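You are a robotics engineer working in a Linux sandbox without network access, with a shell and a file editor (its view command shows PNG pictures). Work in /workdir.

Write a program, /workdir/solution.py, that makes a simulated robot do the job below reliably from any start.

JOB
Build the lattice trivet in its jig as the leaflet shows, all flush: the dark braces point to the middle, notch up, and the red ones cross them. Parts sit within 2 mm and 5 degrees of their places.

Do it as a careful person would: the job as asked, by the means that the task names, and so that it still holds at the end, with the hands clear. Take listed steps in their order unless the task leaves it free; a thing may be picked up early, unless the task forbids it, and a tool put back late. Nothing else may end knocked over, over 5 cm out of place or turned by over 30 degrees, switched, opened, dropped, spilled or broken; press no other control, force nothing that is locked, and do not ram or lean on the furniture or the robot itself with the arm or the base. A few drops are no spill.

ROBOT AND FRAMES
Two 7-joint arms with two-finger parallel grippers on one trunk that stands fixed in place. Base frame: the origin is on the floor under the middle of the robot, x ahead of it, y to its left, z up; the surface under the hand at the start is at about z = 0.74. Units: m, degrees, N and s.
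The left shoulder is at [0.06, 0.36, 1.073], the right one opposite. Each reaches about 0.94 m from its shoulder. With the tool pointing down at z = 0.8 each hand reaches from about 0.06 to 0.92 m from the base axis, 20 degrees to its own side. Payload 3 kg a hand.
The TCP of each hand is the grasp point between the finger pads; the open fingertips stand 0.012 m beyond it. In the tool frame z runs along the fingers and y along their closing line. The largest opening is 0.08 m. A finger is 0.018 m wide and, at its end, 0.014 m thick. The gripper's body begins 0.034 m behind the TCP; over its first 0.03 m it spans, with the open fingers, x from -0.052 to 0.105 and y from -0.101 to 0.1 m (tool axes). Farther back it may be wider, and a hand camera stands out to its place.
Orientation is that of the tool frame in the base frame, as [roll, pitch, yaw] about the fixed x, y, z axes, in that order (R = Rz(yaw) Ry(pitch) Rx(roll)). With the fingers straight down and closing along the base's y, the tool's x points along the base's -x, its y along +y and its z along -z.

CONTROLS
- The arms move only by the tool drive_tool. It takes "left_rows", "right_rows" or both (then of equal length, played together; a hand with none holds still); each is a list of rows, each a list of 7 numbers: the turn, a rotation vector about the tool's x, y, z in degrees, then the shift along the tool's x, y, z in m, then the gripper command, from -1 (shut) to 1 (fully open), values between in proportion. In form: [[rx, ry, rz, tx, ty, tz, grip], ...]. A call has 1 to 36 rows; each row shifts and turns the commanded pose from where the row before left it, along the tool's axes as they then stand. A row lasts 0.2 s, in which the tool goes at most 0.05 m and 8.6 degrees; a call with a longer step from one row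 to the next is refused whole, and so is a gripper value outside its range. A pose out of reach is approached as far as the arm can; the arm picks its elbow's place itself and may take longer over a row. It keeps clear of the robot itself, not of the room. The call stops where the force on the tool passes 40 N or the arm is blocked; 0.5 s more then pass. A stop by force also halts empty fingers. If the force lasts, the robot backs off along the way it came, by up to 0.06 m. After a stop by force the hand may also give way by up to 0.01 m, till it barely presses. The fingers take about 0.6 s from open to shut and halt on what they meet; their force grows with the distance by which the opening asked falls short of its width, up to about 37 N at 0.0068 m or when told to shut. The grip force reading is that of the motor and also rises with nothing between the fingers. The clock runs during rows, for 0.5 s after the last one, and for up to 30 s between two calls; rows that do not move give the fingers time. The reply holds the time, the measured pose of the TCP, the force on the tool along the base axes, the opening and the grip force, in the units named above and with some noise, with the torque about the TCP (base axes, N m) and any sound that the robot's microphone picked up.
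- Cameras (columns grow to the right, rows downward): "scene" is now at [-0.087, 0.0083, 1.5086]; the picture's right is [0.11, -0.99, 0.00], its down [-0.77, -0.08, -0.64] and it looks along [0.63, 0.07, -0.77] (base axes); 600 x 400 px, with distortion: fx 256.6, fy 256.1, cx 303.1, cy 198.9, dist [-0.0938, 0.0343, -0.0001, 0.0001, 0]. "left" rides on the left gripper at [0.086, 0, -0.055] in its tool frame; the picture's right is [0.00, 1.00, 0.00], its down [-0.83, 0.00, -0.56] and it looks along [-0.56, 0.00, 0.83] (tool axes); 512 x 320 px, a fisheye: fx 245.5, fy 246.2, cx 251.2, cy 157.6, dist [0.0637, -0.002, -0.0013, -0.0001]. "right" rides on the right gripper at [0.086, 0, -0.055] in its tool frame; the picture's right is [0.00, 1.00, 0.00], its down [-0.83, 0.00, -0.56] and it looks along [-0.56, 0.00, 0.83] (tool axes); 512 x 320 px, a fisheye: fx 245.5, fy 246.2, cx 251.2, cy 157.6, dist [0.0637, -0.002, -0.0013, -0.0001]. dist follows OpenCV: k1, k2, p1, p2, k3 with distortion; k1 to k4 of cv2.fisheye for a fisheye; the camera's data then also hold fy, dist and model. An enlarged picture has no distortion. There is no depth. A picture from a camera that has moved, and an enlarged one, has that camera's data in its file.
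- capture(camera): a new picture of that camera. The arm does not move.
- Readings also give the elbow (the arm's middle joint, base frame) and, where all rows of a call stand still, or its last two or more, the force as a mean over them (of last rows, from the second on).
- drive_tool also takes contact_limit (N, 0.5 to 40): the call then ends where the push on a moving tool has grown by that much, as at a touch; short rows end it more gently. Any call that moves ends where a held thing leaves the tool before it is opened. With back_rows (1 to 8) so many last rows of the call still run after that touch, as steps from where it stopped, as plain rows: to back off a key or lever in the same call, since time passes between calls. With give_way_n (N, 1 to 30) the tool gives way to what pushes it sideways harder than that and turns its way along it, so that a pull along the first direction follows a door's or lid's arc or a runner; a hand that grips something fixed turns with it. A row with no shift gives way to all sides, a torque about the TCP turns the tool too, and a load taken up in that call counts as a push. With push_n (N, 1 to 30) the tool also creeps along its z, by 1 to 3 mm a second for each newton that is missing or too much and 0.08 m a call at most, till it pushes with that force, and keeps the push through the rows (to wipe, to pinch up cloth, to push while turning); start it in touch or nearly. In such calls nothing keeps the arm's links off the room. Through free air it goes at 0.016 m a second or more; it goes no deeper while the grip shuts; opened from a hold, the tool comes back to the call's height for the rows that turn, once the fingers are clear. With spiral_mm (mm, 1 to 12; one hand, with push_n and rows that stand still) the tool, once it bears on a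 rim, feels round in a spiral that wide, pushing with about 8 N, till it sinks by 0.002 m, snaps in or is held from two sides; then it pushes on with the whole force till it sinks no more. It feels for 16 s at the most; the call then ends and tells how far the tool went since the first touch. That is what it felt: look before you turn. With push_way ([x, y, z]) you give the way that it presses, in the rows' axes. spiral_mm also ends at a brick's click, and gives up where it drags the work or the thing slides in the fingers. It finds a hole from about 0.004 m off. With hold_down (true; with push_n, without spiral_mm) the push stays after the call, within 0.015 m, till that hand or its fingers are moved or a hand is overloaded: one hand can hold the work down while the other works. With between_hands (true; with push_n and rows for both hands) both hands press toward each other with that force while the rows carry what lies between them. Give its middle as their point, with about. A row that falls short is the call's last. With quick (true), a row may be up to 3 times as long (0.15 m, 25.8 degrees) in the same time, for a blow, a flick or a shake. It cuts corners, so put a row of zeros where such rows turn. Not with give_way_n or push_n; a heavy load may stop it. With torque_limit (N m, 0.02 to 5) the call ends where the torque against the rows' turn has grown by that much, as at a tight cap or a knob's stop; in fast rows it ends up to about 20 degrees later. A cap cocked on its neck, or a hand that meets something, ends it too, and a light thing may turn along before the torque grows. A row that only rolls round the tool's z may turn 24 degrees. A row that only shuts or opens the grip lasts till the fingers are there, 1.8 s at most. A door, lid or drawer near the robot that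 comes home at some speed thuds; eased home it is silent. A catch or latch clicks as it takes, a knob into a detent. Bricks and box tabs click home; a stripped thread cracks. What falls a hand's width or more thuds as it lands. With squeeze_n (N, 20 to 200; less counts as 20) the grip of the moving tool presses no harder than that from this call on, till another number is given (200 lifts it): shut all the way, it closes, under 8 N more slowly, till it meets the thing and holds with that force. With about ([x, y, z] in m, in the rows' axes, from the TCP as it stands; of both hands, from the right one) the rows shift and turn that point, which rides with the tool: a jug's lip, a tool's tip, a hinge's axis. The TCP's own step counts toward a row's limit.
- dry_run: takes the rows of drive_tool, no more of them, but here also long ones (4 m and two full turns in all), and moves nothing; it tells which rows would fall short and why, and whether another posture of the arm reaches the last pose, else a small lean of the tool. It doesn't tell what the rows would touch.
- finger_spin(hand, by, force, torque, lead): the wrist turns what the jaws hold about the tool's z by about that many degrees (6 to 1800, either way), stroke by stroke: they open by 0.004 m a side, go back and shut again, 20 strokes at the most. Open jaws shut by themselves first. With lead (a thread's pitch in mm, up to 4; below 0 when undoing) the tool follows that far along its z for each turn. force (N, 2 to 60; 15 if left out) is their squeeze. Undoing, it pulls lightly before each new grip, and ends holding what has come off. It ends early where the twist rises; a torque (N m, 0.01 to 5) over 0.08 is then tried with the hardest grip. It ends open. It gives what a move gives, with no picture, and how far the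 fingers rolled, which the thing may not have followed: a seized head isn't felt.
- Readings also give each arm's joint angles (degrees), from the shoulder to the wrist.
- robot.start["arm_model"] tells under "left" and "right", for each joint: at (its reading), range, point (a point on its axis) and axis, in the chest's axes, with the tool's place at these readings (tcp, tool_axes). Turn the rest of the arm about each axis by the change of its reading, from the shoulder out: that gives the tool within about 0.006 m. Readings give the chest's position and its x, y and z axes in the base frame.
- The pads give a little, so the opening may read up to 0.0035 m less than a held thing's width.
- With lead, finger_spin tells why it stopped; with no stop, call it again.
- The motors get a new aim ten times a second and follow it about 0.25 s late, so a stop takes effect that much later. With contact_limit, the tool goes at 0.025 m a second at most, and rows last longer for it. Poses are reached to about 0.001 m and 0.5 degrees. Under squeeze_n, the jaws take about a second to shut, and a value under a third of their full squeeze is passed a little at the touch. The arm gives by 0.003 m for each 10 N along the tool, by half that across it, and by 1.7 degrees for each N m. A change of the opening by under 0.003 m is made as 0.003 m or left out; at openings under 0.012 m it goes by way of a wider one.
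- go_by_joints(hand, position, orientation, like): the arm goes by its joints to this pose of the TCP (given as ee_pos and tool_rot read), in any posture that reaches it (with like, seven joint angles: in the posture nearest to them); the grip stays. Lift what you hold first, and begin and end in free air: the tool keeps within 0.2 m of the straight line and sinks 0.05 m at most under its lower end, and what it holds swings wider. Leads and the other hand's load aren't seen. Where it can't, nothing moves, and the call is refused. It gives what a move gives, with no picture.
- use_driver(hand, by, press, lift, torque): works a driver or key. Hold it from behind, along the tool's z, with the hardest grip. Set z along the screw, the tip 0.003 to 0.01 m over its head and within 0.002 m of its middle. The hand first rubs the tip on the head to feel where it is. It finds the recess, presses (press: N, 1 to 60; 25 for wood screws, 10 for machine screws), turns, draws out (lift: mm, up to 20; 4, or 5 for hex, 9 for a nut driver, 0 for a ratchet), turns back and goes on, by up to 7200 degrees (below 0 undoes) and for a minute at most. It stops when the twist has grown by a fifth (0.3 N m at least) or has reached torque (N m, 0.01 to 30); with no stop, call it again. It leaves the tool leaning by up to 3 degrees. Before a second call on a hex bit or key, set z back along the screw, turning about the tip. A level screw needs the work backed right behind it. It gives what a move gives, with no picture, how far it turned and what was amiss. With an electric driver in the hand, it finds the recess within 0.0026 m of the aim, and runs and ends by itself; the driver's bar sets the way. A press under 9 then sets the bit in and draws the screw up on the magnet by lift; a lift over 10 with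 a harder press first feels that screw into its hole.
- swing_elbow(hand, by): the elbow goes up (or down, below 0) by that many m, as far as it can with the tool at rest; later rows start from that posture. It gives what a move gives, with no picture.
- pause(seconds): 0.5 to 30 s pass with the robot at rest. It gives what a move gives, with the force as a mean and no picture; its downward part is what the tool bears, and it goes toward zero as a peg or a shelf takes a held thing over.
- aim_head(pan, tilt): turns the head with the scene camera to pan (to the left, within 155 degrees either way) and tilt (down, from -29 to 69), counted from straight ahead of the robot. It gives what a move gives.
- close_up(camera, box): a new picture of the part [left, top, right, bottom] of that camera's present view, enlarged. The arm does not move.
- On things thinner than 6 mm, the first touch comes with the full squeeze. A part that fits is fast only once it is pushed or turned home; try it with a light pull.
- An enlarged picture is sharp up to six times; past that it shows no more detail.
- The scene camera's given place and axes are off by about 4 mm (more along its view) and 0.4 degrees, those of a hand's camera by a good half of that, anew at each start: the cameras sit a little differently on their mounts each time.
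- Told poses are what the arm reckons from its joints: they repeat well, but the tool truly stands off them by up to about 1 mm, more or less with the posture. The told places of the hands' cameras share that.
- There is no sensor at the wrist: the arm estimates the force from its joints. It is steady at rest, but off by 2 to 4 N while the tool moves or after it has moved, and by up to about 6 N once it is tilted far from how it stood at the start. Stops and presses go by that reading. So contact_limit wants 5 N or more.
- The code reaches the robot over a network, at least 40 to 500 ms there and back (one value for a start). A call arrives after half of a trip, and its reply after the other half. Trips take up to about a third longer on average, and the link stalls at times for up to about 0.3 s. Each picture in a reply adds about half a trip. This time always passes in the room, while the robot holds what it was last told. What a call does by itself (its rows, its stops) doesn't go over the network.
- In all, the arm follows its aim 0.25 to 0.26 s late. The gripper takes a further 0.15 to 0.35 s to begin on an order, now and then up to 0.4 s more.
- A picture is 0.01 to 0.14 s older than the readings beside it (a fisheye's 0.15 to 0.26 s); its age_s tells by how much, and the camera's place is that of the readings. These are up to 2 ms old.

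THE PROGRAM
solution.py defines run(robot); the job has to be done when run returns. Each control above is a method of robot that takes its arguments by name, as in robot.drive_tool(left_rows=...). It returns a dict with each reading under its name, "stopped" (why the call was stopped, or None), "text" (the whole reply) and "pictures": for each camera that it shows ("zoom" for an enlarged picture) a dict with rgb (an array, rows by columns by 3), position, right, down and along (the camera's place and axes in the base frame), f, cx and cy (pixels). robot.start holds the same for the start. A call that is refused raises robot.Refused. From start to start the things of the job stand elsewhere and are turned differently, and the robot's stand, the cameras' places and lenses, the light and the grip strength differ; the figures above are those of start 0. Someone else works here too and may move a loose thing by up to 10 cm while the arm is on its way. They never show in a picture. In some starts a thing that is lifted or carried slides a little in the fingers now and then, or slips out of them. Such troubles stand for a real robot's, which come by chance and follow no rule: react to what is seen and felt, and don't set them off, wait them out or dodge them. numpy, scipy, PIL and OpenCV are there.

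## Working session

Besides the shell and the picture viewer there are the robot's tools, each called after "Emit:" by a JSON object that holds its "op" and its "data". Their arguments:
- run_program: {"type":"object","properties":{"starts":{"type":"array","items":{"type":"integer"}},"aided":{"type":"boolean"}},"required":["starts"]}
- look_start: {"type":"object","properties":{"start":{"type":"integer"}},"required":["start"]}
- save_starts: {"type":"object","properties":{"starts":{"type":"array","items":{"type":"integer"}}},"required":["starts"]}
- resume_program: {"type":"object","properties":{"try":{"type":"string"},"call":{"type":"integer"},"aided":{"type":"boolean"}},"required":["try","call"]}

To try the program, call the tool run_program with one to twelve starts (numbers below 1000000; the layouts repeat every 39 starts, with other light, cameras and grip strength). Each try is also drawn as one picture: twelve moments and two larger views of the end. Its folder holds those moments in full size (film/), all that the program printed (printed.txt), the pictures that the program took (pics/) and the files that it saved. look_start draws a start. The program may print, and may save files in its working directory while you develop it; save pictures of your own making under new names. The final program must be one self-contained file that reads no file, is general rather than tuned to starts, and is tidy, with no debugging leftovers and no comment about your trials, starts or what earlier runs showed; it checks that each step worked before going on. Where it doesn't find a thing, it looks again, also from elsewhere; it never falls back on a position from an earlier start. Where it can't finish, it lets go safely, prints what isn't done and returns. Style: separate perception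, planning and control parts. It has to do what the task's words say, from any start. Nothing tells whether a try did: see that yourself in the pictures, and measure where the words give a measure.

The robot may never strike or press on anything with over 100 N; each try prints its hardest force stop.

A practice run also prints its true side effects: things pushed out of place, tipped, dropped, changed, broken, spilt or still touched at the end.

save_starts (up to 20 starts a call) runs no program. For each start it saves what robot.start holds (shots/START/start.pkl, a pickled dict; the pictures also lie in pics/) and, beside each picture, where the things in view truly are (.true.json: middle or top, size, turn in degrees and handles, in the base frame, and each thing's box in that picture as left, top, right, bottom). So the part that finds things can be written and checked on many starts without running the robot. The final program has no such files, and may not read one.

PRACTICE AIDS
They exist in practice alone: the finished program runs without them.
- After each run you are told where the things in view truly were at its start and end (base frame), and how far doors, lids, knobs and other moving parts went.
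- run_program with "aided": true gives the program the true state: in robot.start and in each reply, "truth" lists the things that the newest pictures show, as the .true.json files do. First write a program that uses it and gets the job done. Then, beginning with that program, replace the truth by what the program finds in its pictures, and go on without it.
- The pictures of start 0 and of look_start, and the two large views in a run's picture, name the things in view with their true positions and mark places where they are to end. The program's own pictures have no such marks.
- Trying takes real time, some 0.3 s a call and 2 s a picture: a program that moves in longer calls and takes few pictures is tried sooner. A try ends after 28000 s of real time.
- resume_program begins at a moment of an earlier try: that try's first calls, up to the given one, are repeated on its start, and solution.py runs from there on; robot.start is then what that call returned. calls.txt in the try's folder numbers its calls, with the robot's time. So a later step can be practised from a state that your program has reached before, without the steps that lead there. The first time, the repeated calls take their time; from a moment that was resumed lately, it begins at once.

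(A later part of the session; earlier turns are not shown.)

View /tmp/m.png

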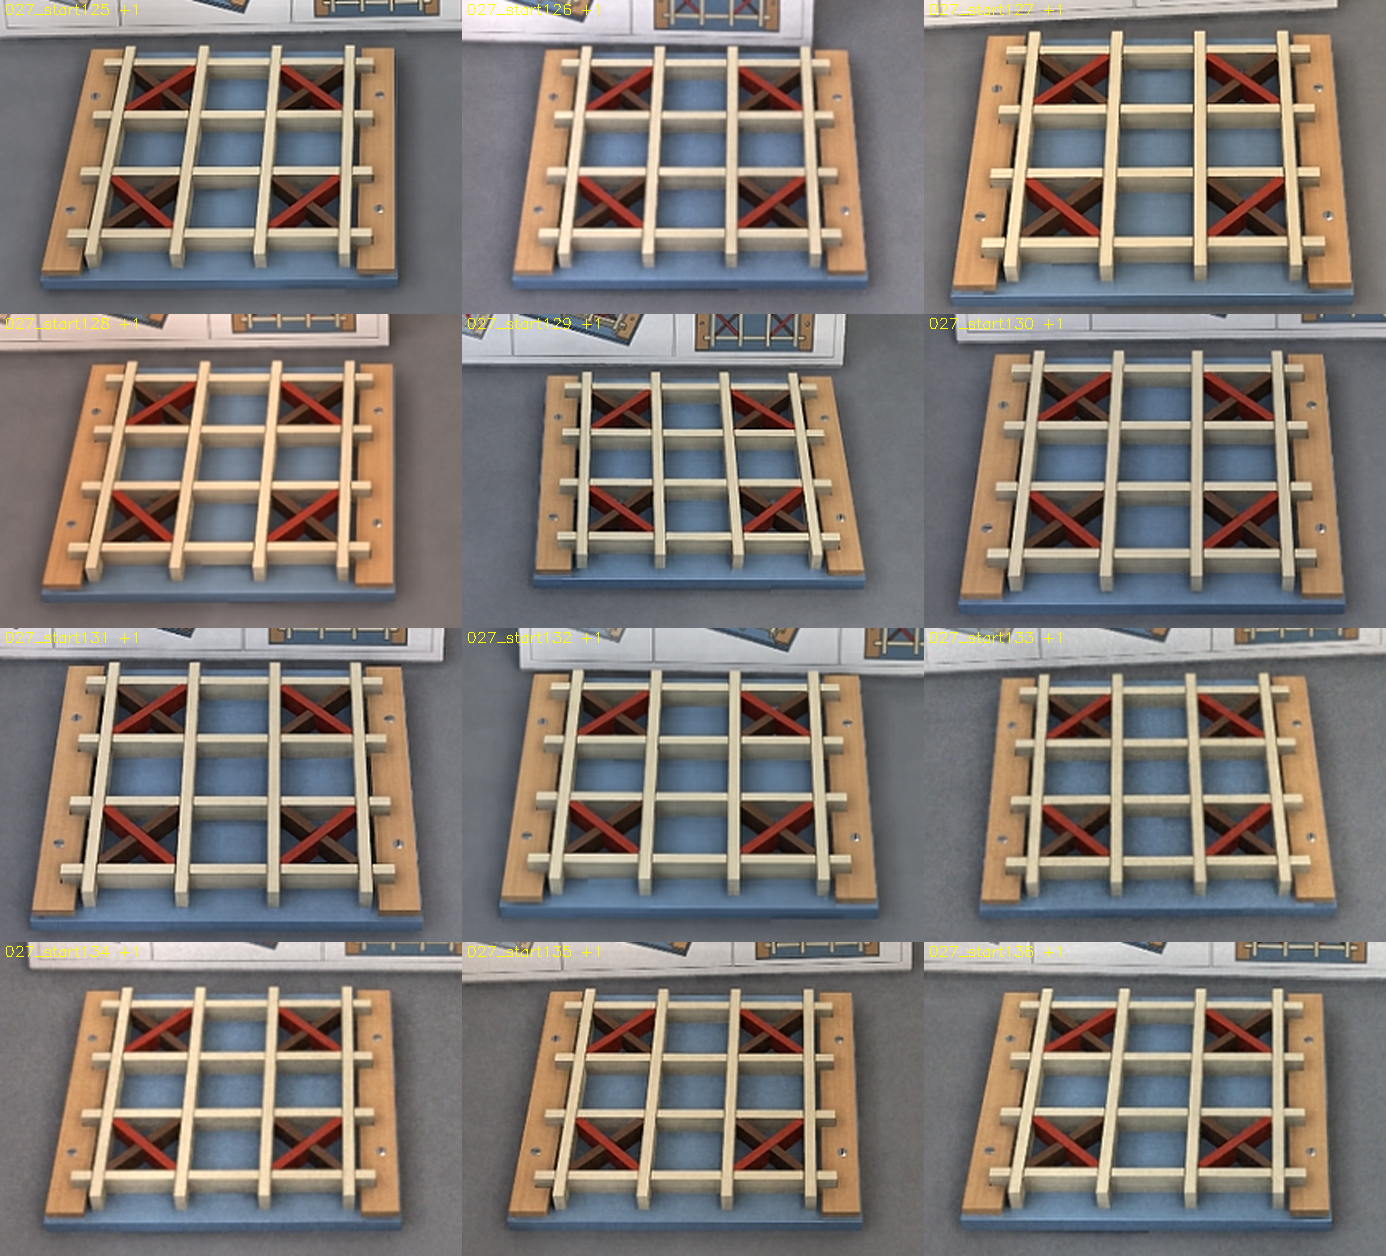

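```bash
cd /workdir && cp -r src src_027 && grep -v "^      #" runs/027_start133/dev.txt | grep -e SURVEY -e ^PLAN -e SETBACK | sed -n '/PLAN dark brace 3 rF/,/PLAN red brace 1/p' | sed 's/leaflet \[[^]]*\]//' | cut -c1-220; echo; grep -v "^      #" runs/027_start128/dev.txt | grep -e SURVEY -e ^PLAN -e SETBACK -e forced -e "TRUTH d" | sed -n '/forced low dark/,/PLAN red brace 1/p' | sed 's/leaflet \[[^]]*\]//; s/r180\[[^ ]* *//g' | cut -c1-200; echo;  grep -v "^      #" runs/027_start132/dev.txt | grep -e SURVEY -e ^PLAN -e SETBACK -e forced -e "TRUTH " -e SETTLE | sed -n '/forced over dark/,/PLAN red brace 1/p' | sed 's/leaflet \[[^]]*\]//; s/r180\[[^ ]* *//g' | cut -c1-160 | head -40
```

```text
PLAN dark brace 3 rF 3.75 d0[839,-285]-9 pick [180, -36, -9] put [ 640.38 -317.69] [180, -36, -60] 23
PLAN dark brace 3 r 0.33 d0[640,-318]-60 pick [180, 0, -60] put [562.34  47.19] [180, 0, -45] 23
SETBACK no part for dark brace 4 can be taken
SURVEY head  jig 0.91 missing [0, 0, 0] r180[513,325]-4 r180[690,333]-2 r180[592,371]-23 r180[782,318]-29 d0[699,-214]-68
SURVEY head  jig 0.92 missing [0, 0, 0] d0[699,-214]-68
PLAN dark brace 4 r 0.37 d0[699,-214]-68 pick [180, 0, -68] put [562.52 -76.98] [180, 0, -135] 23
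PLAN red brace 1 l 2.6 r180[513,325]-4 pick [180, 0, -4] put [686.49  46.75] [180, 0, 135] 23

NOTE forced low dark brace [562.79  71.81 782.68]
SETBACK a dark brace is not in the right hand
SURVEY head  jig 0.93 missing [0, 0, 0] d180[784,515]27
SURVEY head  jig 0.90 missing [0, 0, 0] 
SURVEY head  jig 0.91 missing [0, 0, 1] 
SETBACK no part for dark brace 4 can be taken
SURVEY head  jig 0.95 missing [0, 0, 0] d0![562,71,773][-16,13,45]
  TRUTH d0![562,71,773][-16,13,45] 0.89 err [1, -1, -4] yaw -0 tilt 20/20
SURVEY head  jig 0.93 missing [0, 0, 0] 
SURVEY head  jig 0.92 missing [0, 0, 0] d0![564,70,773][-14,13,45]
  TRUTH d0![564,70,773][-14,13,45] 0.82 err [0, 2, -4] yaw 0 tilt 20/20
PLAN dark brace 4 lF 0.79 d0![564,70,773][-14,13,45] pick [180, 1, 45] put [438.81  80.62] [180, -12, 120] 23
SURVEY head  jig 0.94 missing [0, 0, 0] d0[440,81]-60
PLAN dark brace 4 l 0.29 d0[440,81]-60 pick [180, 0, 120] put [563.56  72.6 ] [-180, 0, -135] 23
PLAN red brace 1 l 2.59 pick [180, 0, 156] put [687.64 196.6 ] [180, 0, 135] 23

NOTE forced over dark brace [662.14 -27.63 800.67]
SETBACK a dark brace is not in the right hand
SURVEY head  jig 0.93 missing [0, 0, 0] d0![667,-29,764][2,-4,60]
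  TRUTH d0![667,-29,764][2,-4,60] 0.77 err [-4, 6, 6] yaw -16 tilt 15/5
SURVEY head  jig 0.90 missing [0, 0, 0] d0![662,-29,779][2,-10,44]
  TRUTH d0![662,-29,779][2,-10,44] 0.89 err [-3, 0, -8] yaw -0 tilt 15/10
SETBACK dark brace 4 is not flush
SURVEY head  jig 0.92 missing [0, 0, 0] d0![660,-30,770][0,14,45]
  TRUTH d0![660,-30,770][0,14,45] 0.88 err [0, 1, 0] yaw -1 tilt 16/14
SURVEY head  jig 0.93 missing [0, 0, 0] d0![658,-32,770][0,14,44]
  TRUTH d0![658,-32,770][0,14,44] 0.79 err [2, 1, 0] yaw -0 tilt 16/14
PLAN dark brace 4 lF 1.11 d0![658,-32,770][0,14,44] pick [-180, -26, -136] put [538.63  81.47] [180, -12, 120] 17
  SETTLE [ 2.2  -0.35 -0.66  0.   -0.   -0.85] 0 0.47
  TRUTH inspect d0![660,-31,769][-1,14,43] 0.47 err [0, 1, 1] yaw 1 tilt 16/14
SETBACK a dark brace is not where it was
SURVEY head  jig 0.93 missing [0, 0, 0] d0![660,-30,769][0,14,45]
  TRUTH d0![660,-30,769][0,14,45] 0.89 err [-1, 1, 0] yaw -1 tilt 16/14
SURVEY head  jig 0.90 missing [0, 0, 0] d0![657,-32,770][0,14,44]
  TRUTH d0![657,-32,770][0,14,44] 0.78 err [3, 1, 0] yaw 0 tilt 16/14
PLAN dark brace 4 lF 1.21 d0![657,-32,770][0,14,44] pick [180, -26, -136] put [537.13  81.47] [180, -12, 120] 17
  SETTLE [ 2.66 -0.4  -0.98  0.   -0.   -0.84] 0 0.52
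  TRUTH inspect d0![659,-31,769][0,14,43] 0.52 err [0, 1, 1] yaw 1 tilt 16/14
SETBACK a dark brace is not where it was
SURVEY head  jig 0.92 missing [0, 0, 0] d0![660,-30,770][0,14,45]
  TRUTH d0![660,-30,770][0,14,45] 0.89 err [0, 1, 0] yaw -1 tilt 16/14
SURVEY head  jig 0.91 missing [0, 0, 0] d0![660,-30,775][0,-3,44]
  TRUTH d0![660,-30,775][0,-3,44] 0.82 err [-1, 1, -5] yaw 0 tilt 16/3
PLAN dark brace 4 rF 0.58 d0![660,-30,775][0,-3,44] pick [180, -9, -136] put [538.62 -68.53] [-180, -12, -120] 17
  SETTLE [-3.22 10.47  0.75 42.46  6.22 -1.57] 0 0.5
  TRUTH inspect d0![655,-28,773][43,4,44] 0.5 err [2, -5, 1] yaw -0 tilt 16/43
SETBACK a dark brace is not where it was
SURVEY head  jig 0.93 missing [0, 0, 0] d0![660,-30,770][0,14,45]
  TRUTH d0![660,-30,770][0,14,45] 0.88 err [0, 1, 0] yaw -1 tilt 16/14
SURVEY head  jig 0.90 missing [0, 0, 0] d0![661,-29,776][5,-11,43]
  TRUTH d0![661,-29,776][5,-11,43] 0.79 err [-3, 0, -6] yaw 1 tilt 16/12
PLAN dark brace 4 rF 0.53 d0![661,-29,776][5,-11,43] pick [180, -1, -137] put [537.12 -68.53] [-180, -12, -120] 23
  SETTLE [-5.28  0.32 -2.43 -0.21 22.15 -1.1 ] 0 0.65
  TRUTH inspect d0![659,-30,773][5,11,44] 0.65 err [0, 0, -3] yaw 0 tilt 16/12
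SURVEY head  jig 0.91 missing [0, 0, 0] d0[539,-68]60
PLAN dark brace 4 r 0.32 d0[539,-68]60 pick [180, 0, -120] put [662.61 -27.48] [180, 0, -135] 23
```

```bash
cd /workdir && wc -l src/*.py && cat dev/make.py && cat src/a_geometry.py
```

```text
  171 src/a_geometry.py
  207 src/b_vision.py
  397 src/c_finding.py
  424 src/d_planning.py
  197 src/e_control.py
  524 src/f_builder.py
 1920 total
import glob,sys
src=''.join(open(f).read() for f in sorted(glob.glob('/workdir/src/[a-y]_*.py')))
if 'final' not in sys.argv:
    hooks=open('/workdir/dev/hooks.py').read()+''.join(open(f).read() for f in sys.argv[1:])
    src+=open('/workdir/dev/tail.py').read().replace('exec(HOOKS)',hooks)
open('/workdir/solution.py','w').write(src); compile(src,'solution.py','exec'); print(len(src.split('\n')),'lines')
"""Builds the lattice trivet in its jig.

Perception fits models of the jig and the parts to edges in the pictures. Planning picks a hand
and a grip that reach both a part and its place. Control carries the part there, lines it up in
the hand camera, seats it and checks it. Lengths are in m and angles in degrees; poses are 4 x 4.
"""
import contextlib
import itertools
from collections import namedtuple

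import cv2
import numpy as np
from numpy.linalg import inv, norm
from scipy import ndimage
from scipy.spatial import ConvexHull
from scipy.spatial.transform import Rotation

# ------------------------------------------------------------------------------------------------
# Geometry and models
# ------------------------------------------------------------------------------------------------

MM = 1e-3


def shift(x=0.0, y=0.0, z=0.0):
    pose = np.eye(4)
    pose[:3, 3] = x, y, z
    return pose


def turn(roll=0.0, pitch=0.0, yaw=0.0):
    pose = np.eye(4)
    pose[:3, :3] = Rotation.from_euler("xyz", [roll, pitch, yaw], degrees=True).as_matrix()
    return pose


def twist(steps):
    """Poses from rows of a shift in mm and a rotation vector in degrees."""
    steps = np.asarray(steps, float)
    poses = np.tile(np.eye(4), steps.shape[:-1] + (1, 1))
    poses[..., :3, 3] = steps[..., :3] * MM
    poses[..., :3, :3] = Rotation.from_rotvec(steps[..., 3:], degrees=True).as_matrix()
    return poses


def untwist(pose):
    return np.r_[pose[:3, 3] / MM, Rotation.from_matrix(pose[:3, :3]).as_rotvec(degrees=True)]


def apply(pose, points):
    """Points moved by a pose, or by each of a stack of poses."""
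    points = np.asarray(points, float)
    moved = points @ np.swapaxes(pose[..., :3, :3], -1, -2)
    return moved + (pose[:3, 3] if pose.ndim == 2 else pose[:, None, :3, 3])


def heading(pose):
    return np.degrees(np.arctan2(pose[1, 0], pose[0, 0]))


def grid(*axes):
    return np.array(list(itertools.product(*[np.atleast_1d(axis) for axis in axes])), float)


def span(half, step):
    return np.arange(-round(half / step), round(half / step) + 1) * step


def nudges(x=0, y=0, z=0, roll=0, pitch=0, yaw=0):
    """The poses for every combination of these shifts (mm) and turns."""
    return twist(grid(x, y, z, roll, pitch, yaw))


class Solid:
    """A shape made of convex pieces, each a material and its corners in mm."""

    def __init__(self, pieces):
        self.materials = [material for material, _ in pieces]
        self.corners = [np.array(corners) * MM for _, corners in pieces]
        hulls = [ConvexHull(corners) for corners in self.corners]
        planes = [np.unique(hull.equations.round(7), axis=0) for hull in hulls]
        most = max(map(len, planes))
        self.planes = np.array([np.resize(piece, (most, 4)) for piece in planes])
        # A face that other pieces of its material stand over, as in a notch, gets half the light.
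        alike = [np.vstack([corners for material, corners in pieces if material == own]) for own in self.materials]
        self.light = np.array([1 - 0.5 * (corners * MM @ piece[:, :3].T + piece[:, 3] > MM).any(0)
                               for corners, piece in zip(alike, self.planes)])
        self.edges = np.array([
            hull.points[np.delete(hull.simplices[face], corner)]
            for hull in hulls for (face, corner), other in np.ndenumerate(hull.neighbors)
            if face < other and hull.equations[face, :3] @ hull.equations[other, :3] < 0.999])
        self.low, self.high = self.edges.min((0, 1)), self.edges.max((0, 1))

    def distance(self, points):
        """How far the points lie outside the shape; never more than the true distance."""
        sides = np.einsum("...k,pqk->...pq", points, self.planes[..., :3]) + self.planes[..., 3]
        return sides.max(-1).min(-1)


class Frame:
    """A pose that may ride on another frame and may carry a solid."""

    def __init__(self, local, parent=None, solid=None):
        self.local, self.parent, self.solid = local, parent, solid

    @property
    def pose(self):
        return self.local if self.parent is None else self.parent.pose @ self.local

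    def rides_on(self, other):
        return self is other or (self.parent is not None and self.parent.rides_on(other))


# Sizes in mm. A part has its origin in its middle, x along its length and z toward its notches.
HEIGHT, PITCH, NOTCH_DEPTH, RAIL_HEIGHT, BASE_HEIGHT = 17.0, 62.0, 8.6, 7.0, 12.0
LINES = np.array([-1.5, -0.5, 0.5, 1.5]) * PITCH
FINGERTIP = 12.2
TABLE_HEIGHT = 0.74


def notch_wall(x, side, half_width):
    """Corners of a notch's chamfered wall at x, with the wood on the given side of it."""
    top, sides = HEIGHT / 2, (-half_width, half_width)
    return np.vstack([grid(x, sides, (top - NOTCH_DEPTH, top - 1.6)), grid(x + side, sides, top)])


def bar_solid():
    top, bed, sides = HEIGHT / 2, HEIGHT / 2 - NOTCH_DEPTH, (-4, 4)
    starts = [grid(-113, sides, (bed, top))] + [notch_wall(x + 4.2, 1, 4) for x in LINES]
    ends = [notch_wall(x - 4.2, -1, 4) for x in LINES] + [grid(113, sides, (bed, top))]
    teeth = [np.vstack(tooth) for tooth in zip(starts, ends)]
    return Solid([("pale", piece) for piece in [grid((-113, 113), sides, (-top, bed))] + teeth])


def brace_solid(material):
    top, bed, sides = HEIGHT / 2, HEIGHT / 2 - NOTCH_DEPTH, (-3.5, 3.5)
    half = np.vstack([notch_wall(3.7, 1, 3.5), grid(3.7, sides, -top), grid(34.2, sides, (-top, top)),
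                      grid(36.4, 0, (-top, top)), grid(37.7, 0, (1.4 - top, top - 1.4))])
    pieces = [half, half * [-1, 1, 1], grid((-3.7, 3.7), sides, (-top, bed))]
    return Solid([(material, piece) for piece in pieces])


def jig_solid():
    """The jig has its origin in the middle of its floor and its rails along x."""
    pieces = [("blue", grid((-124, 124), (-132, 132), (-BASE_HEIGHT, 0)))]
    teeth = zip(np.r_[-120, LINES + 4.6], np.r_[LINES - 4.6, 120])
    rail = [grid(tooth, (102, 113.6), (0, RAIL_HEIGHT)) for tooth in teeth]
    rail.append(grid((-120, 120), (113.6, 130), (0, RAIL_HEIGHT)))
    return Solid(pieces + [("rail", piece * [1, side, 1]) for piece in rail for side in (1, -1)])


def fingers_solid(opening):
    """The room that the two fingers and the palm take up, in the tool frame."""
    y = opening / MM / 2
    pad = grid((-10.5, 10.5), (y, y + 16), (-11, FINGERTIP + 1))
    stem = np.vstack([grid((-11, 11), (y, y + 17), -9), grid((-13, 13), (y, y + 28), -40)])
    palm = grid((-22, 22), (-100, 100), (-70, -33))
    return Solid([(None, palm)] + [(None, piece * [1, side, 1]) for piece in (pad, stem) for side in (1, -1)])


NOTCH_UP, NOTCH_DOWN = 0, 180
Kind = namedtuple("Kind", "name count colour solid length width notches stances")
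BAR = Kind("bar", 8, "pale", bar_solid(), 226 * MM, 8 * MM, LINES * MM, (NOTCH_UP, NOTCH_DOWN))
DARK = Kind("dark brace", 4, "dark", brace_solid("dark"), 75.4 * MM, 7 * MM, [0], (NOTCH_UP,))
RED = Kind("red brace", 4, "red", brace_solid("red"), 75.4 * MM, 7 * MM, [0], (NOTCH_DOWN,))
KINDS = RED, BAR, DARK
JIG = jig_solid()
# The leaflet is a board that leans back over a flat foot; its origin is the middle of its lower edge.
LEAFLET = Solid([("paper", np.vstack([grid((0, 3), (-211, 211), 0), grid((153, 156), (-211, 211), 255)])),
                 (None, grid((3, 195), (-211, 211), (0, 2)))])
WALL = Solid([(None, grid((0, 100), (-1000, 1000), (0, 1000)))])
```

```bash
cd /workdir && cat src/b_vision.py
```

```text
# ------------------------------------------------------------------------------------------------
# Perception: fitting models to the edges in pictures
# ------------------------------------------------------------------------------------------------

# Colours are compared as tones: log brightness and two weighted log colour ratios.
TONE = np.array([[1 / 3, 1 / 3, 1 / 3], [2.0, -2.0, 0.0], [1.0, 1.0, -2.0]]).T
BLACK_LEVEL = 8.0
COLOURS = {"table": (85, 85, 87), "pale": (165, 150, 115), "rail": (165, 120, 80), "blue": (80, 105, 130),
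           "dark": (72, 46, 34), "red": (130, 42, 42), "paper": (195, 193, 195), None: (np.nan,) * 3}
TONES = {name: np.log(np.add(rgb, BLACK_LEVEL) / np.add(COLOURS["table"], BLACK_LEVEL)) @ TONE
         for name, rgb in COLOURS.items()}
SIDE_SHADE = -0.6


def lookup(image, pixels, outside=0.0):
    flat = pixels.reshape(-1, 2).astype(np.float32)
    table = np.resize(flat, (len(flat) // 1024 + 1, 1024, 2))
    values = cv2.remap(image, table, None, cv2.INTER_LINEAR, borderValue=(outside,) * 4)
    return values.reshape(-1, *image.shape[2:])[:len(flat)].reshape(pixels.shape[:-1] + image.shape[2:])


def camera_pose(picture):
    pose = shift(*picture["position"])
    axes = np.array([picture["right"], picture["down"], picture["along"]]).T
    pose[:3, :3] = Rotation.from_matrix(axes).as_matrix()
    return pose


class View:
    """An enlarged picture, the frame of its camera and what is known to block its sight."""

    def __init__(self, picture, camera, blockers=()):
        self.rgb = picture["rgb"].astype(np.float32) + BLACK_LEVEL
        self.focal, self.centre = picture["f"], np.array([picture["cx"], picture["cy"]])
        self.camera, self.blockers = camera, list(blockers)
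        self._tones = {}

    @property
    def is_close(self):
        return self.camera.pose[2, 3] < TABLE_HEIGHT + 0.5

    def project(self, points):
        local = apply(inv(self.camera.pose), points)
        return self.focal * local[..., :2] / np.maximum(local[..., 2:], 1e-3) + self.centre

    def shows(self, pixels, margin=0):
        size = np.array(self.rgb.shape[1::-1])
        return ((pixels >= margin) & (pixels <= size - 1 - margin)).all(-1)

    def sees(self, points, others=()):
        """Which of the points lie in the picture, and not in line with a blocker or the others."""
        pixels = self.project(points)
        return self.shows(pixels, 4) & np.isinf(self.render(pixels, list(others))[0])

    def covers(self, part, others=()):
        """The share of a part's length that it sees."""
        return self.sees(apply(part.pose, part.spine), others).mean()

    def tones(self, blur):
        if blur not in self._tones:
            self._tones[blur] = (np.log(cv2.GaussianBlur(self.rgb, (0, 0), blur)) @ TONE).astype(np.float32)
        return self._tones[blur]

    def render(self, pixels, bodies):
        """The depth and the tone that the bodies, on a grey table, would have at these pixels."""
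        depth, tone = np.full(len(pixels), np.inf), np.zeros((len(pixels), 3))
        rays = np.c_[(pixels - self.centre) / self.focal, np.ones(len(pixels))]
        for body in bodies + self.blockers:
            solid, seen_from = body.solid, inv(body.pose) @ self.camera.pose
            origin, ways = seen_from[:3, 3], rays @ seen_from[:3, :3].T + 1e-12
            walls = (np.array([solid.low, solid.high])[:, None] - origin) / ways
            near = np.flatnonzero(walls.min(0).max(1) <= walls.max(0).min(1))
            slope = np.einsum("nk,pqk->npq", ways[near], solid.planes[..., :3])
            reach = -(solid.planes[..., :3] @ origin + solid.planes[..., 3]) / slope
            entries = np.where(slope < 0, reach, -np.inf)
            entry, leave = entries.max(2), np.where(slope > 0, reach, np.inf).min(2)
            entry[(entry > leave) | (entry < 0)] = np.inf
            hit = np.flatnonzero(entry.min(1) < depth[near])
            piece = entry[hit].argmin(1)
            face = piece, entries[hit, piece].argmax(1)
            upward = solid.planes[face][:, :3] @ body.pose[2, :3] * solid.light[face]
            depth[near[hit]] = entry[hit, piece]
            tone[near[hit]] = np.array([TONES[material] for material in solid.materials])[piece]
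            tone[near[hit], 0] += SIDE_SHADE * (1 - np.maximum(upward, 0))
        return depth, tone


class Outline:
    """Points on those edges of a body that a view should show, with the change of tone across."""

    def __init__(self, view, body, bodies, spacing=5):
        self.view, self.body = view, body
        edges = body.solid.edges
        ahead = apply(inv(view.camera.pose) @ body.pose, edges)[..., 2]
        size = norm(edges[:, 1] - edges[:, 0], axis=1) * view.focal / np.maximum(ahead.mean(1), 0.05)
        counts = np.ceil(size / spacing).astype(int)
        edge = np.repeat(np.arange(len(edges)), counts)
        share = np.concatenate([(np.arange(count) + 0.5) / count for count in counts])
        along = edges[edge, 1] - edges[edge, 0]
        points = edges[edge, 0] + share[:, None] * along
        pixels = view.project(apply(body.pose, points))
        tangent = view.project(apply(body.pose, points + along * 1e-3)) - pixels
        across = tangent[:, ::-1] * [1, -1] / (norm(tangent, axis=1, keepdims=True) + 1e-12)
        inside = np.flatnonzero(view.shows(pixels, 6) & (norm(tangent, axis=1) > 3e-3))
        probes = pixels[inside] + np.multiply.outer([-2.5, -0.5, 0.5, 2.5], across[inside])
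        depth, tone = view.render(probes.reshape(-1, 2), bodies)
        depth, tone = depth.reshape(4, -1), tone.reshape(4, -1, 3)
        own_depth = apply(inv(view.camera.pose) @ body.pose, points[inside])[:, 2]
        change, steps = tone[3] - tone[0], np.diff(tone, axis=0)
        # A narrow face beside an edge blurs it: such an edge shows that the body is there, but not just where.
        sharp = norm(steps[::2], axis=2).max(0) < 0.2
        blunt = (norm(steps[::2, :, 1:], axis=2).max(0) < 0.05) & (norm(change[:, 1:], axis=1) > 0.3)
        clear = (depth[1:3].min(0) > own_depth * (1 - 3 / view.focal)) & (norm(change, axis=1) > 0.3) & (sharp | blunt)
        keep = inside[clear]
        self.points, self.across, self.sharp = points[keep], across[keep], sharp[clear]
        self.change = change[clear] / norm(change[clear], axis=1, keepdims=True)
        # Points on one edge share their errors, so a long edge counts less than its length.
        self.weight = 1 / np.sqrt(1 + np.bincount(edge[keep], minlength=len(edges))[edge[keep]] / 3)

    def pixels(self):
        return self.view.project(apply(self.body.pose, self.points))

    def measure(self, reach):
        """For each point, how many pixels away the matching edge lies, and how clear that is (0 to 1)."""
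        offsets = span(reach + 3.5, 0.5)
        line = self.pixels()[:, None] + offsets[:, None] * self.across[:, None]
        along = (self.across[:, ::-1] * [1, -1])[:, None]
        # The power undoes most of the camera's gamma, which would shift each edge toward its dark side.
        light = sum(lookup(self.view.rgb, line + k * along, 90.0) ** 1.5 for k in (-1.5, 0, 1.5))
        slope = ndimage.gaussian_filter1d(light, 2.0, axis=1, order=1) * 2 / 1.5
        slope /= ndimage.uniform_filter1d(light, 41, axis=1, mode="nearest")
        match = np.einsum("nok,nk->no", slope @ TONE, self.change)
        before, middle, after = match[:, 5:-7], match[:, 6:-6], match[:, 7:-5]
        clarity = np.clip((middle - 0.015) / 0.05, 0, 1) * (middle >= before) * (middle > after)
        nearness = np.exp(-0.5 * (offsets[6:-6] / reach) ** 2)
        best = np.arange(len(match)), (clarity * np.sqrt(np.abs(middle)) * nearness).argmax(1)
        bend = np.minimum(before[best] - 2 * middle[best] + after[best], -1e-9)
        fraction = np.clip(0.5 * (before[best] - after[best]) / bend, -1, 1)
        return offsets[6:-6][best[1]] + 0.5 * fraction, clarity[best]

    def agreement(self):
        """The share of the outline that the picture bears out, and how much its crosswise edges speak for it."""
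        if len(self.points) < 6:
            return 0.0, 0.0
        offset, clarity = self.measure(2.0)
        borne_out = np.minimum(2 * clarity, 1) * np.exp(-(offset / np.where(self.sharp, 1.3, 3)) ** 2)
        lengthwise = self.view.project(apply(self.body.pose, self.points + [MM, 0, 0])) - self.pixels()
        crosswise = np.abs((lengthwise * self.across).sum(1)) > 0.6 * norm(lengthwise, axis=1)
        return np.average(borne_out, weights=self.weight), (borne_out - 0.25) @ (self.weight * crosswise)

    def slopes(self, frame):
        """How many pixels each point moves across its edge for each mm and degree of a frame."""
        view = self.view
        sign = int(self.body.rides_on(frame)) - int(view.camera.rides_on(frame))
        to_camera = inv(view.camera.pose) @ frame.pose
        local = apply(inv(frame.pose) @ self.body.pose, self.points)
        seen = apply(to_camera, local)
        way = np.c_[self.across, -(self.across * seen[:, :2]).sum(1) / seen[:, 2]] * view.focal / seen[:, 2:]
        way = way @ to_camera[:3, :3]
        return sign * np.c_[way * MM, np.radians(np.cross(local, way))]


def search(view, body, bodies, frame, steps, blur=1.5):
    """Moves the frame that a body rides on by that one of the steps which suits the picture best."""
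    outline = Outline(view, body, bodies, spacing=8)
    if len(outline.points) < 6:
        return
    tones = view.tones(blur)
    pixels = view.project(apply(frame.pose @ steps @ inv(frame.pose) @ body.pose, outline.points))
    rise = lookup(tones, pixels + blur * outline.across) - lookup(tones, pixels - blur * outline.across)
    weight = outline.weight * view.shows(pixels, 2 * blur)
    match = (np.tanh(np.einsum("snk,nk->sn", rise, outline.change) / 0.3) * weight).sum(1)
    frame.local = frame.local @ steps[(match / np.maximum(weight.sum(1), 0.7 * outline.weight.sum())).argmax()]


def fit(views, targets, bodies, doubts, reaches=(5, 3, 2)):
    """Adjusts frames until the edges of the targets lie on those in the views.

    doubts gives, for each frame that may move, how far it may be off: three lengths in mm and three
    angles. A tuple of frames moves as one. Edges are sought within each of the reaches (pixels) in turn.
    """
    groups = [key if isinstance(key, tuple) else (key,) for key in doubts]
    starts = {frame: frame.local for group in groups for frame in group}
    scale = np.concatenate([np.asarray(doubt, float) for doubt in doubts.values()])
    state = np.zeros(len(scale))
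    for reach in reaches:
        outlines = [Outline(view, target, bodies) for view in views for target in targets]
        outlines = [outline for outline in outlines if len(outline.points)]
        if not outlines:
            return
        offset, clarity = np.hstack([outline.measure(reach) for outline in outlines])
        slopes = np.block([[sum(map(outline.slopes, group)) for group in groups] for outline in outlines]) * scale
        weight = clarity * np.concatenate([outline.weight * (outline.sharp + 0.02) for outline in outlines]) / 0.5 ** 2
        step = np.zeros(len(scale))
        for width in np.geomspace(2 * reach, reach / 2, 8):
            weighted = slopes.T * weight / (1 + ((offset - slopes @ step) / width) ** 2) ** 2
            step = np.linalg.solve(weighted @ slopes + np.eye(len(scale)), weighted @ offset - state)
        state += step
        for group, change in zip(groups, (state * scale).reshape(-1, 6)):
            for frame in group:
                frame.local = starts[frame] @ twist(change)


def support(view, body, bodies):
    return Outline(view, body, bodies).agreement()[0]
```

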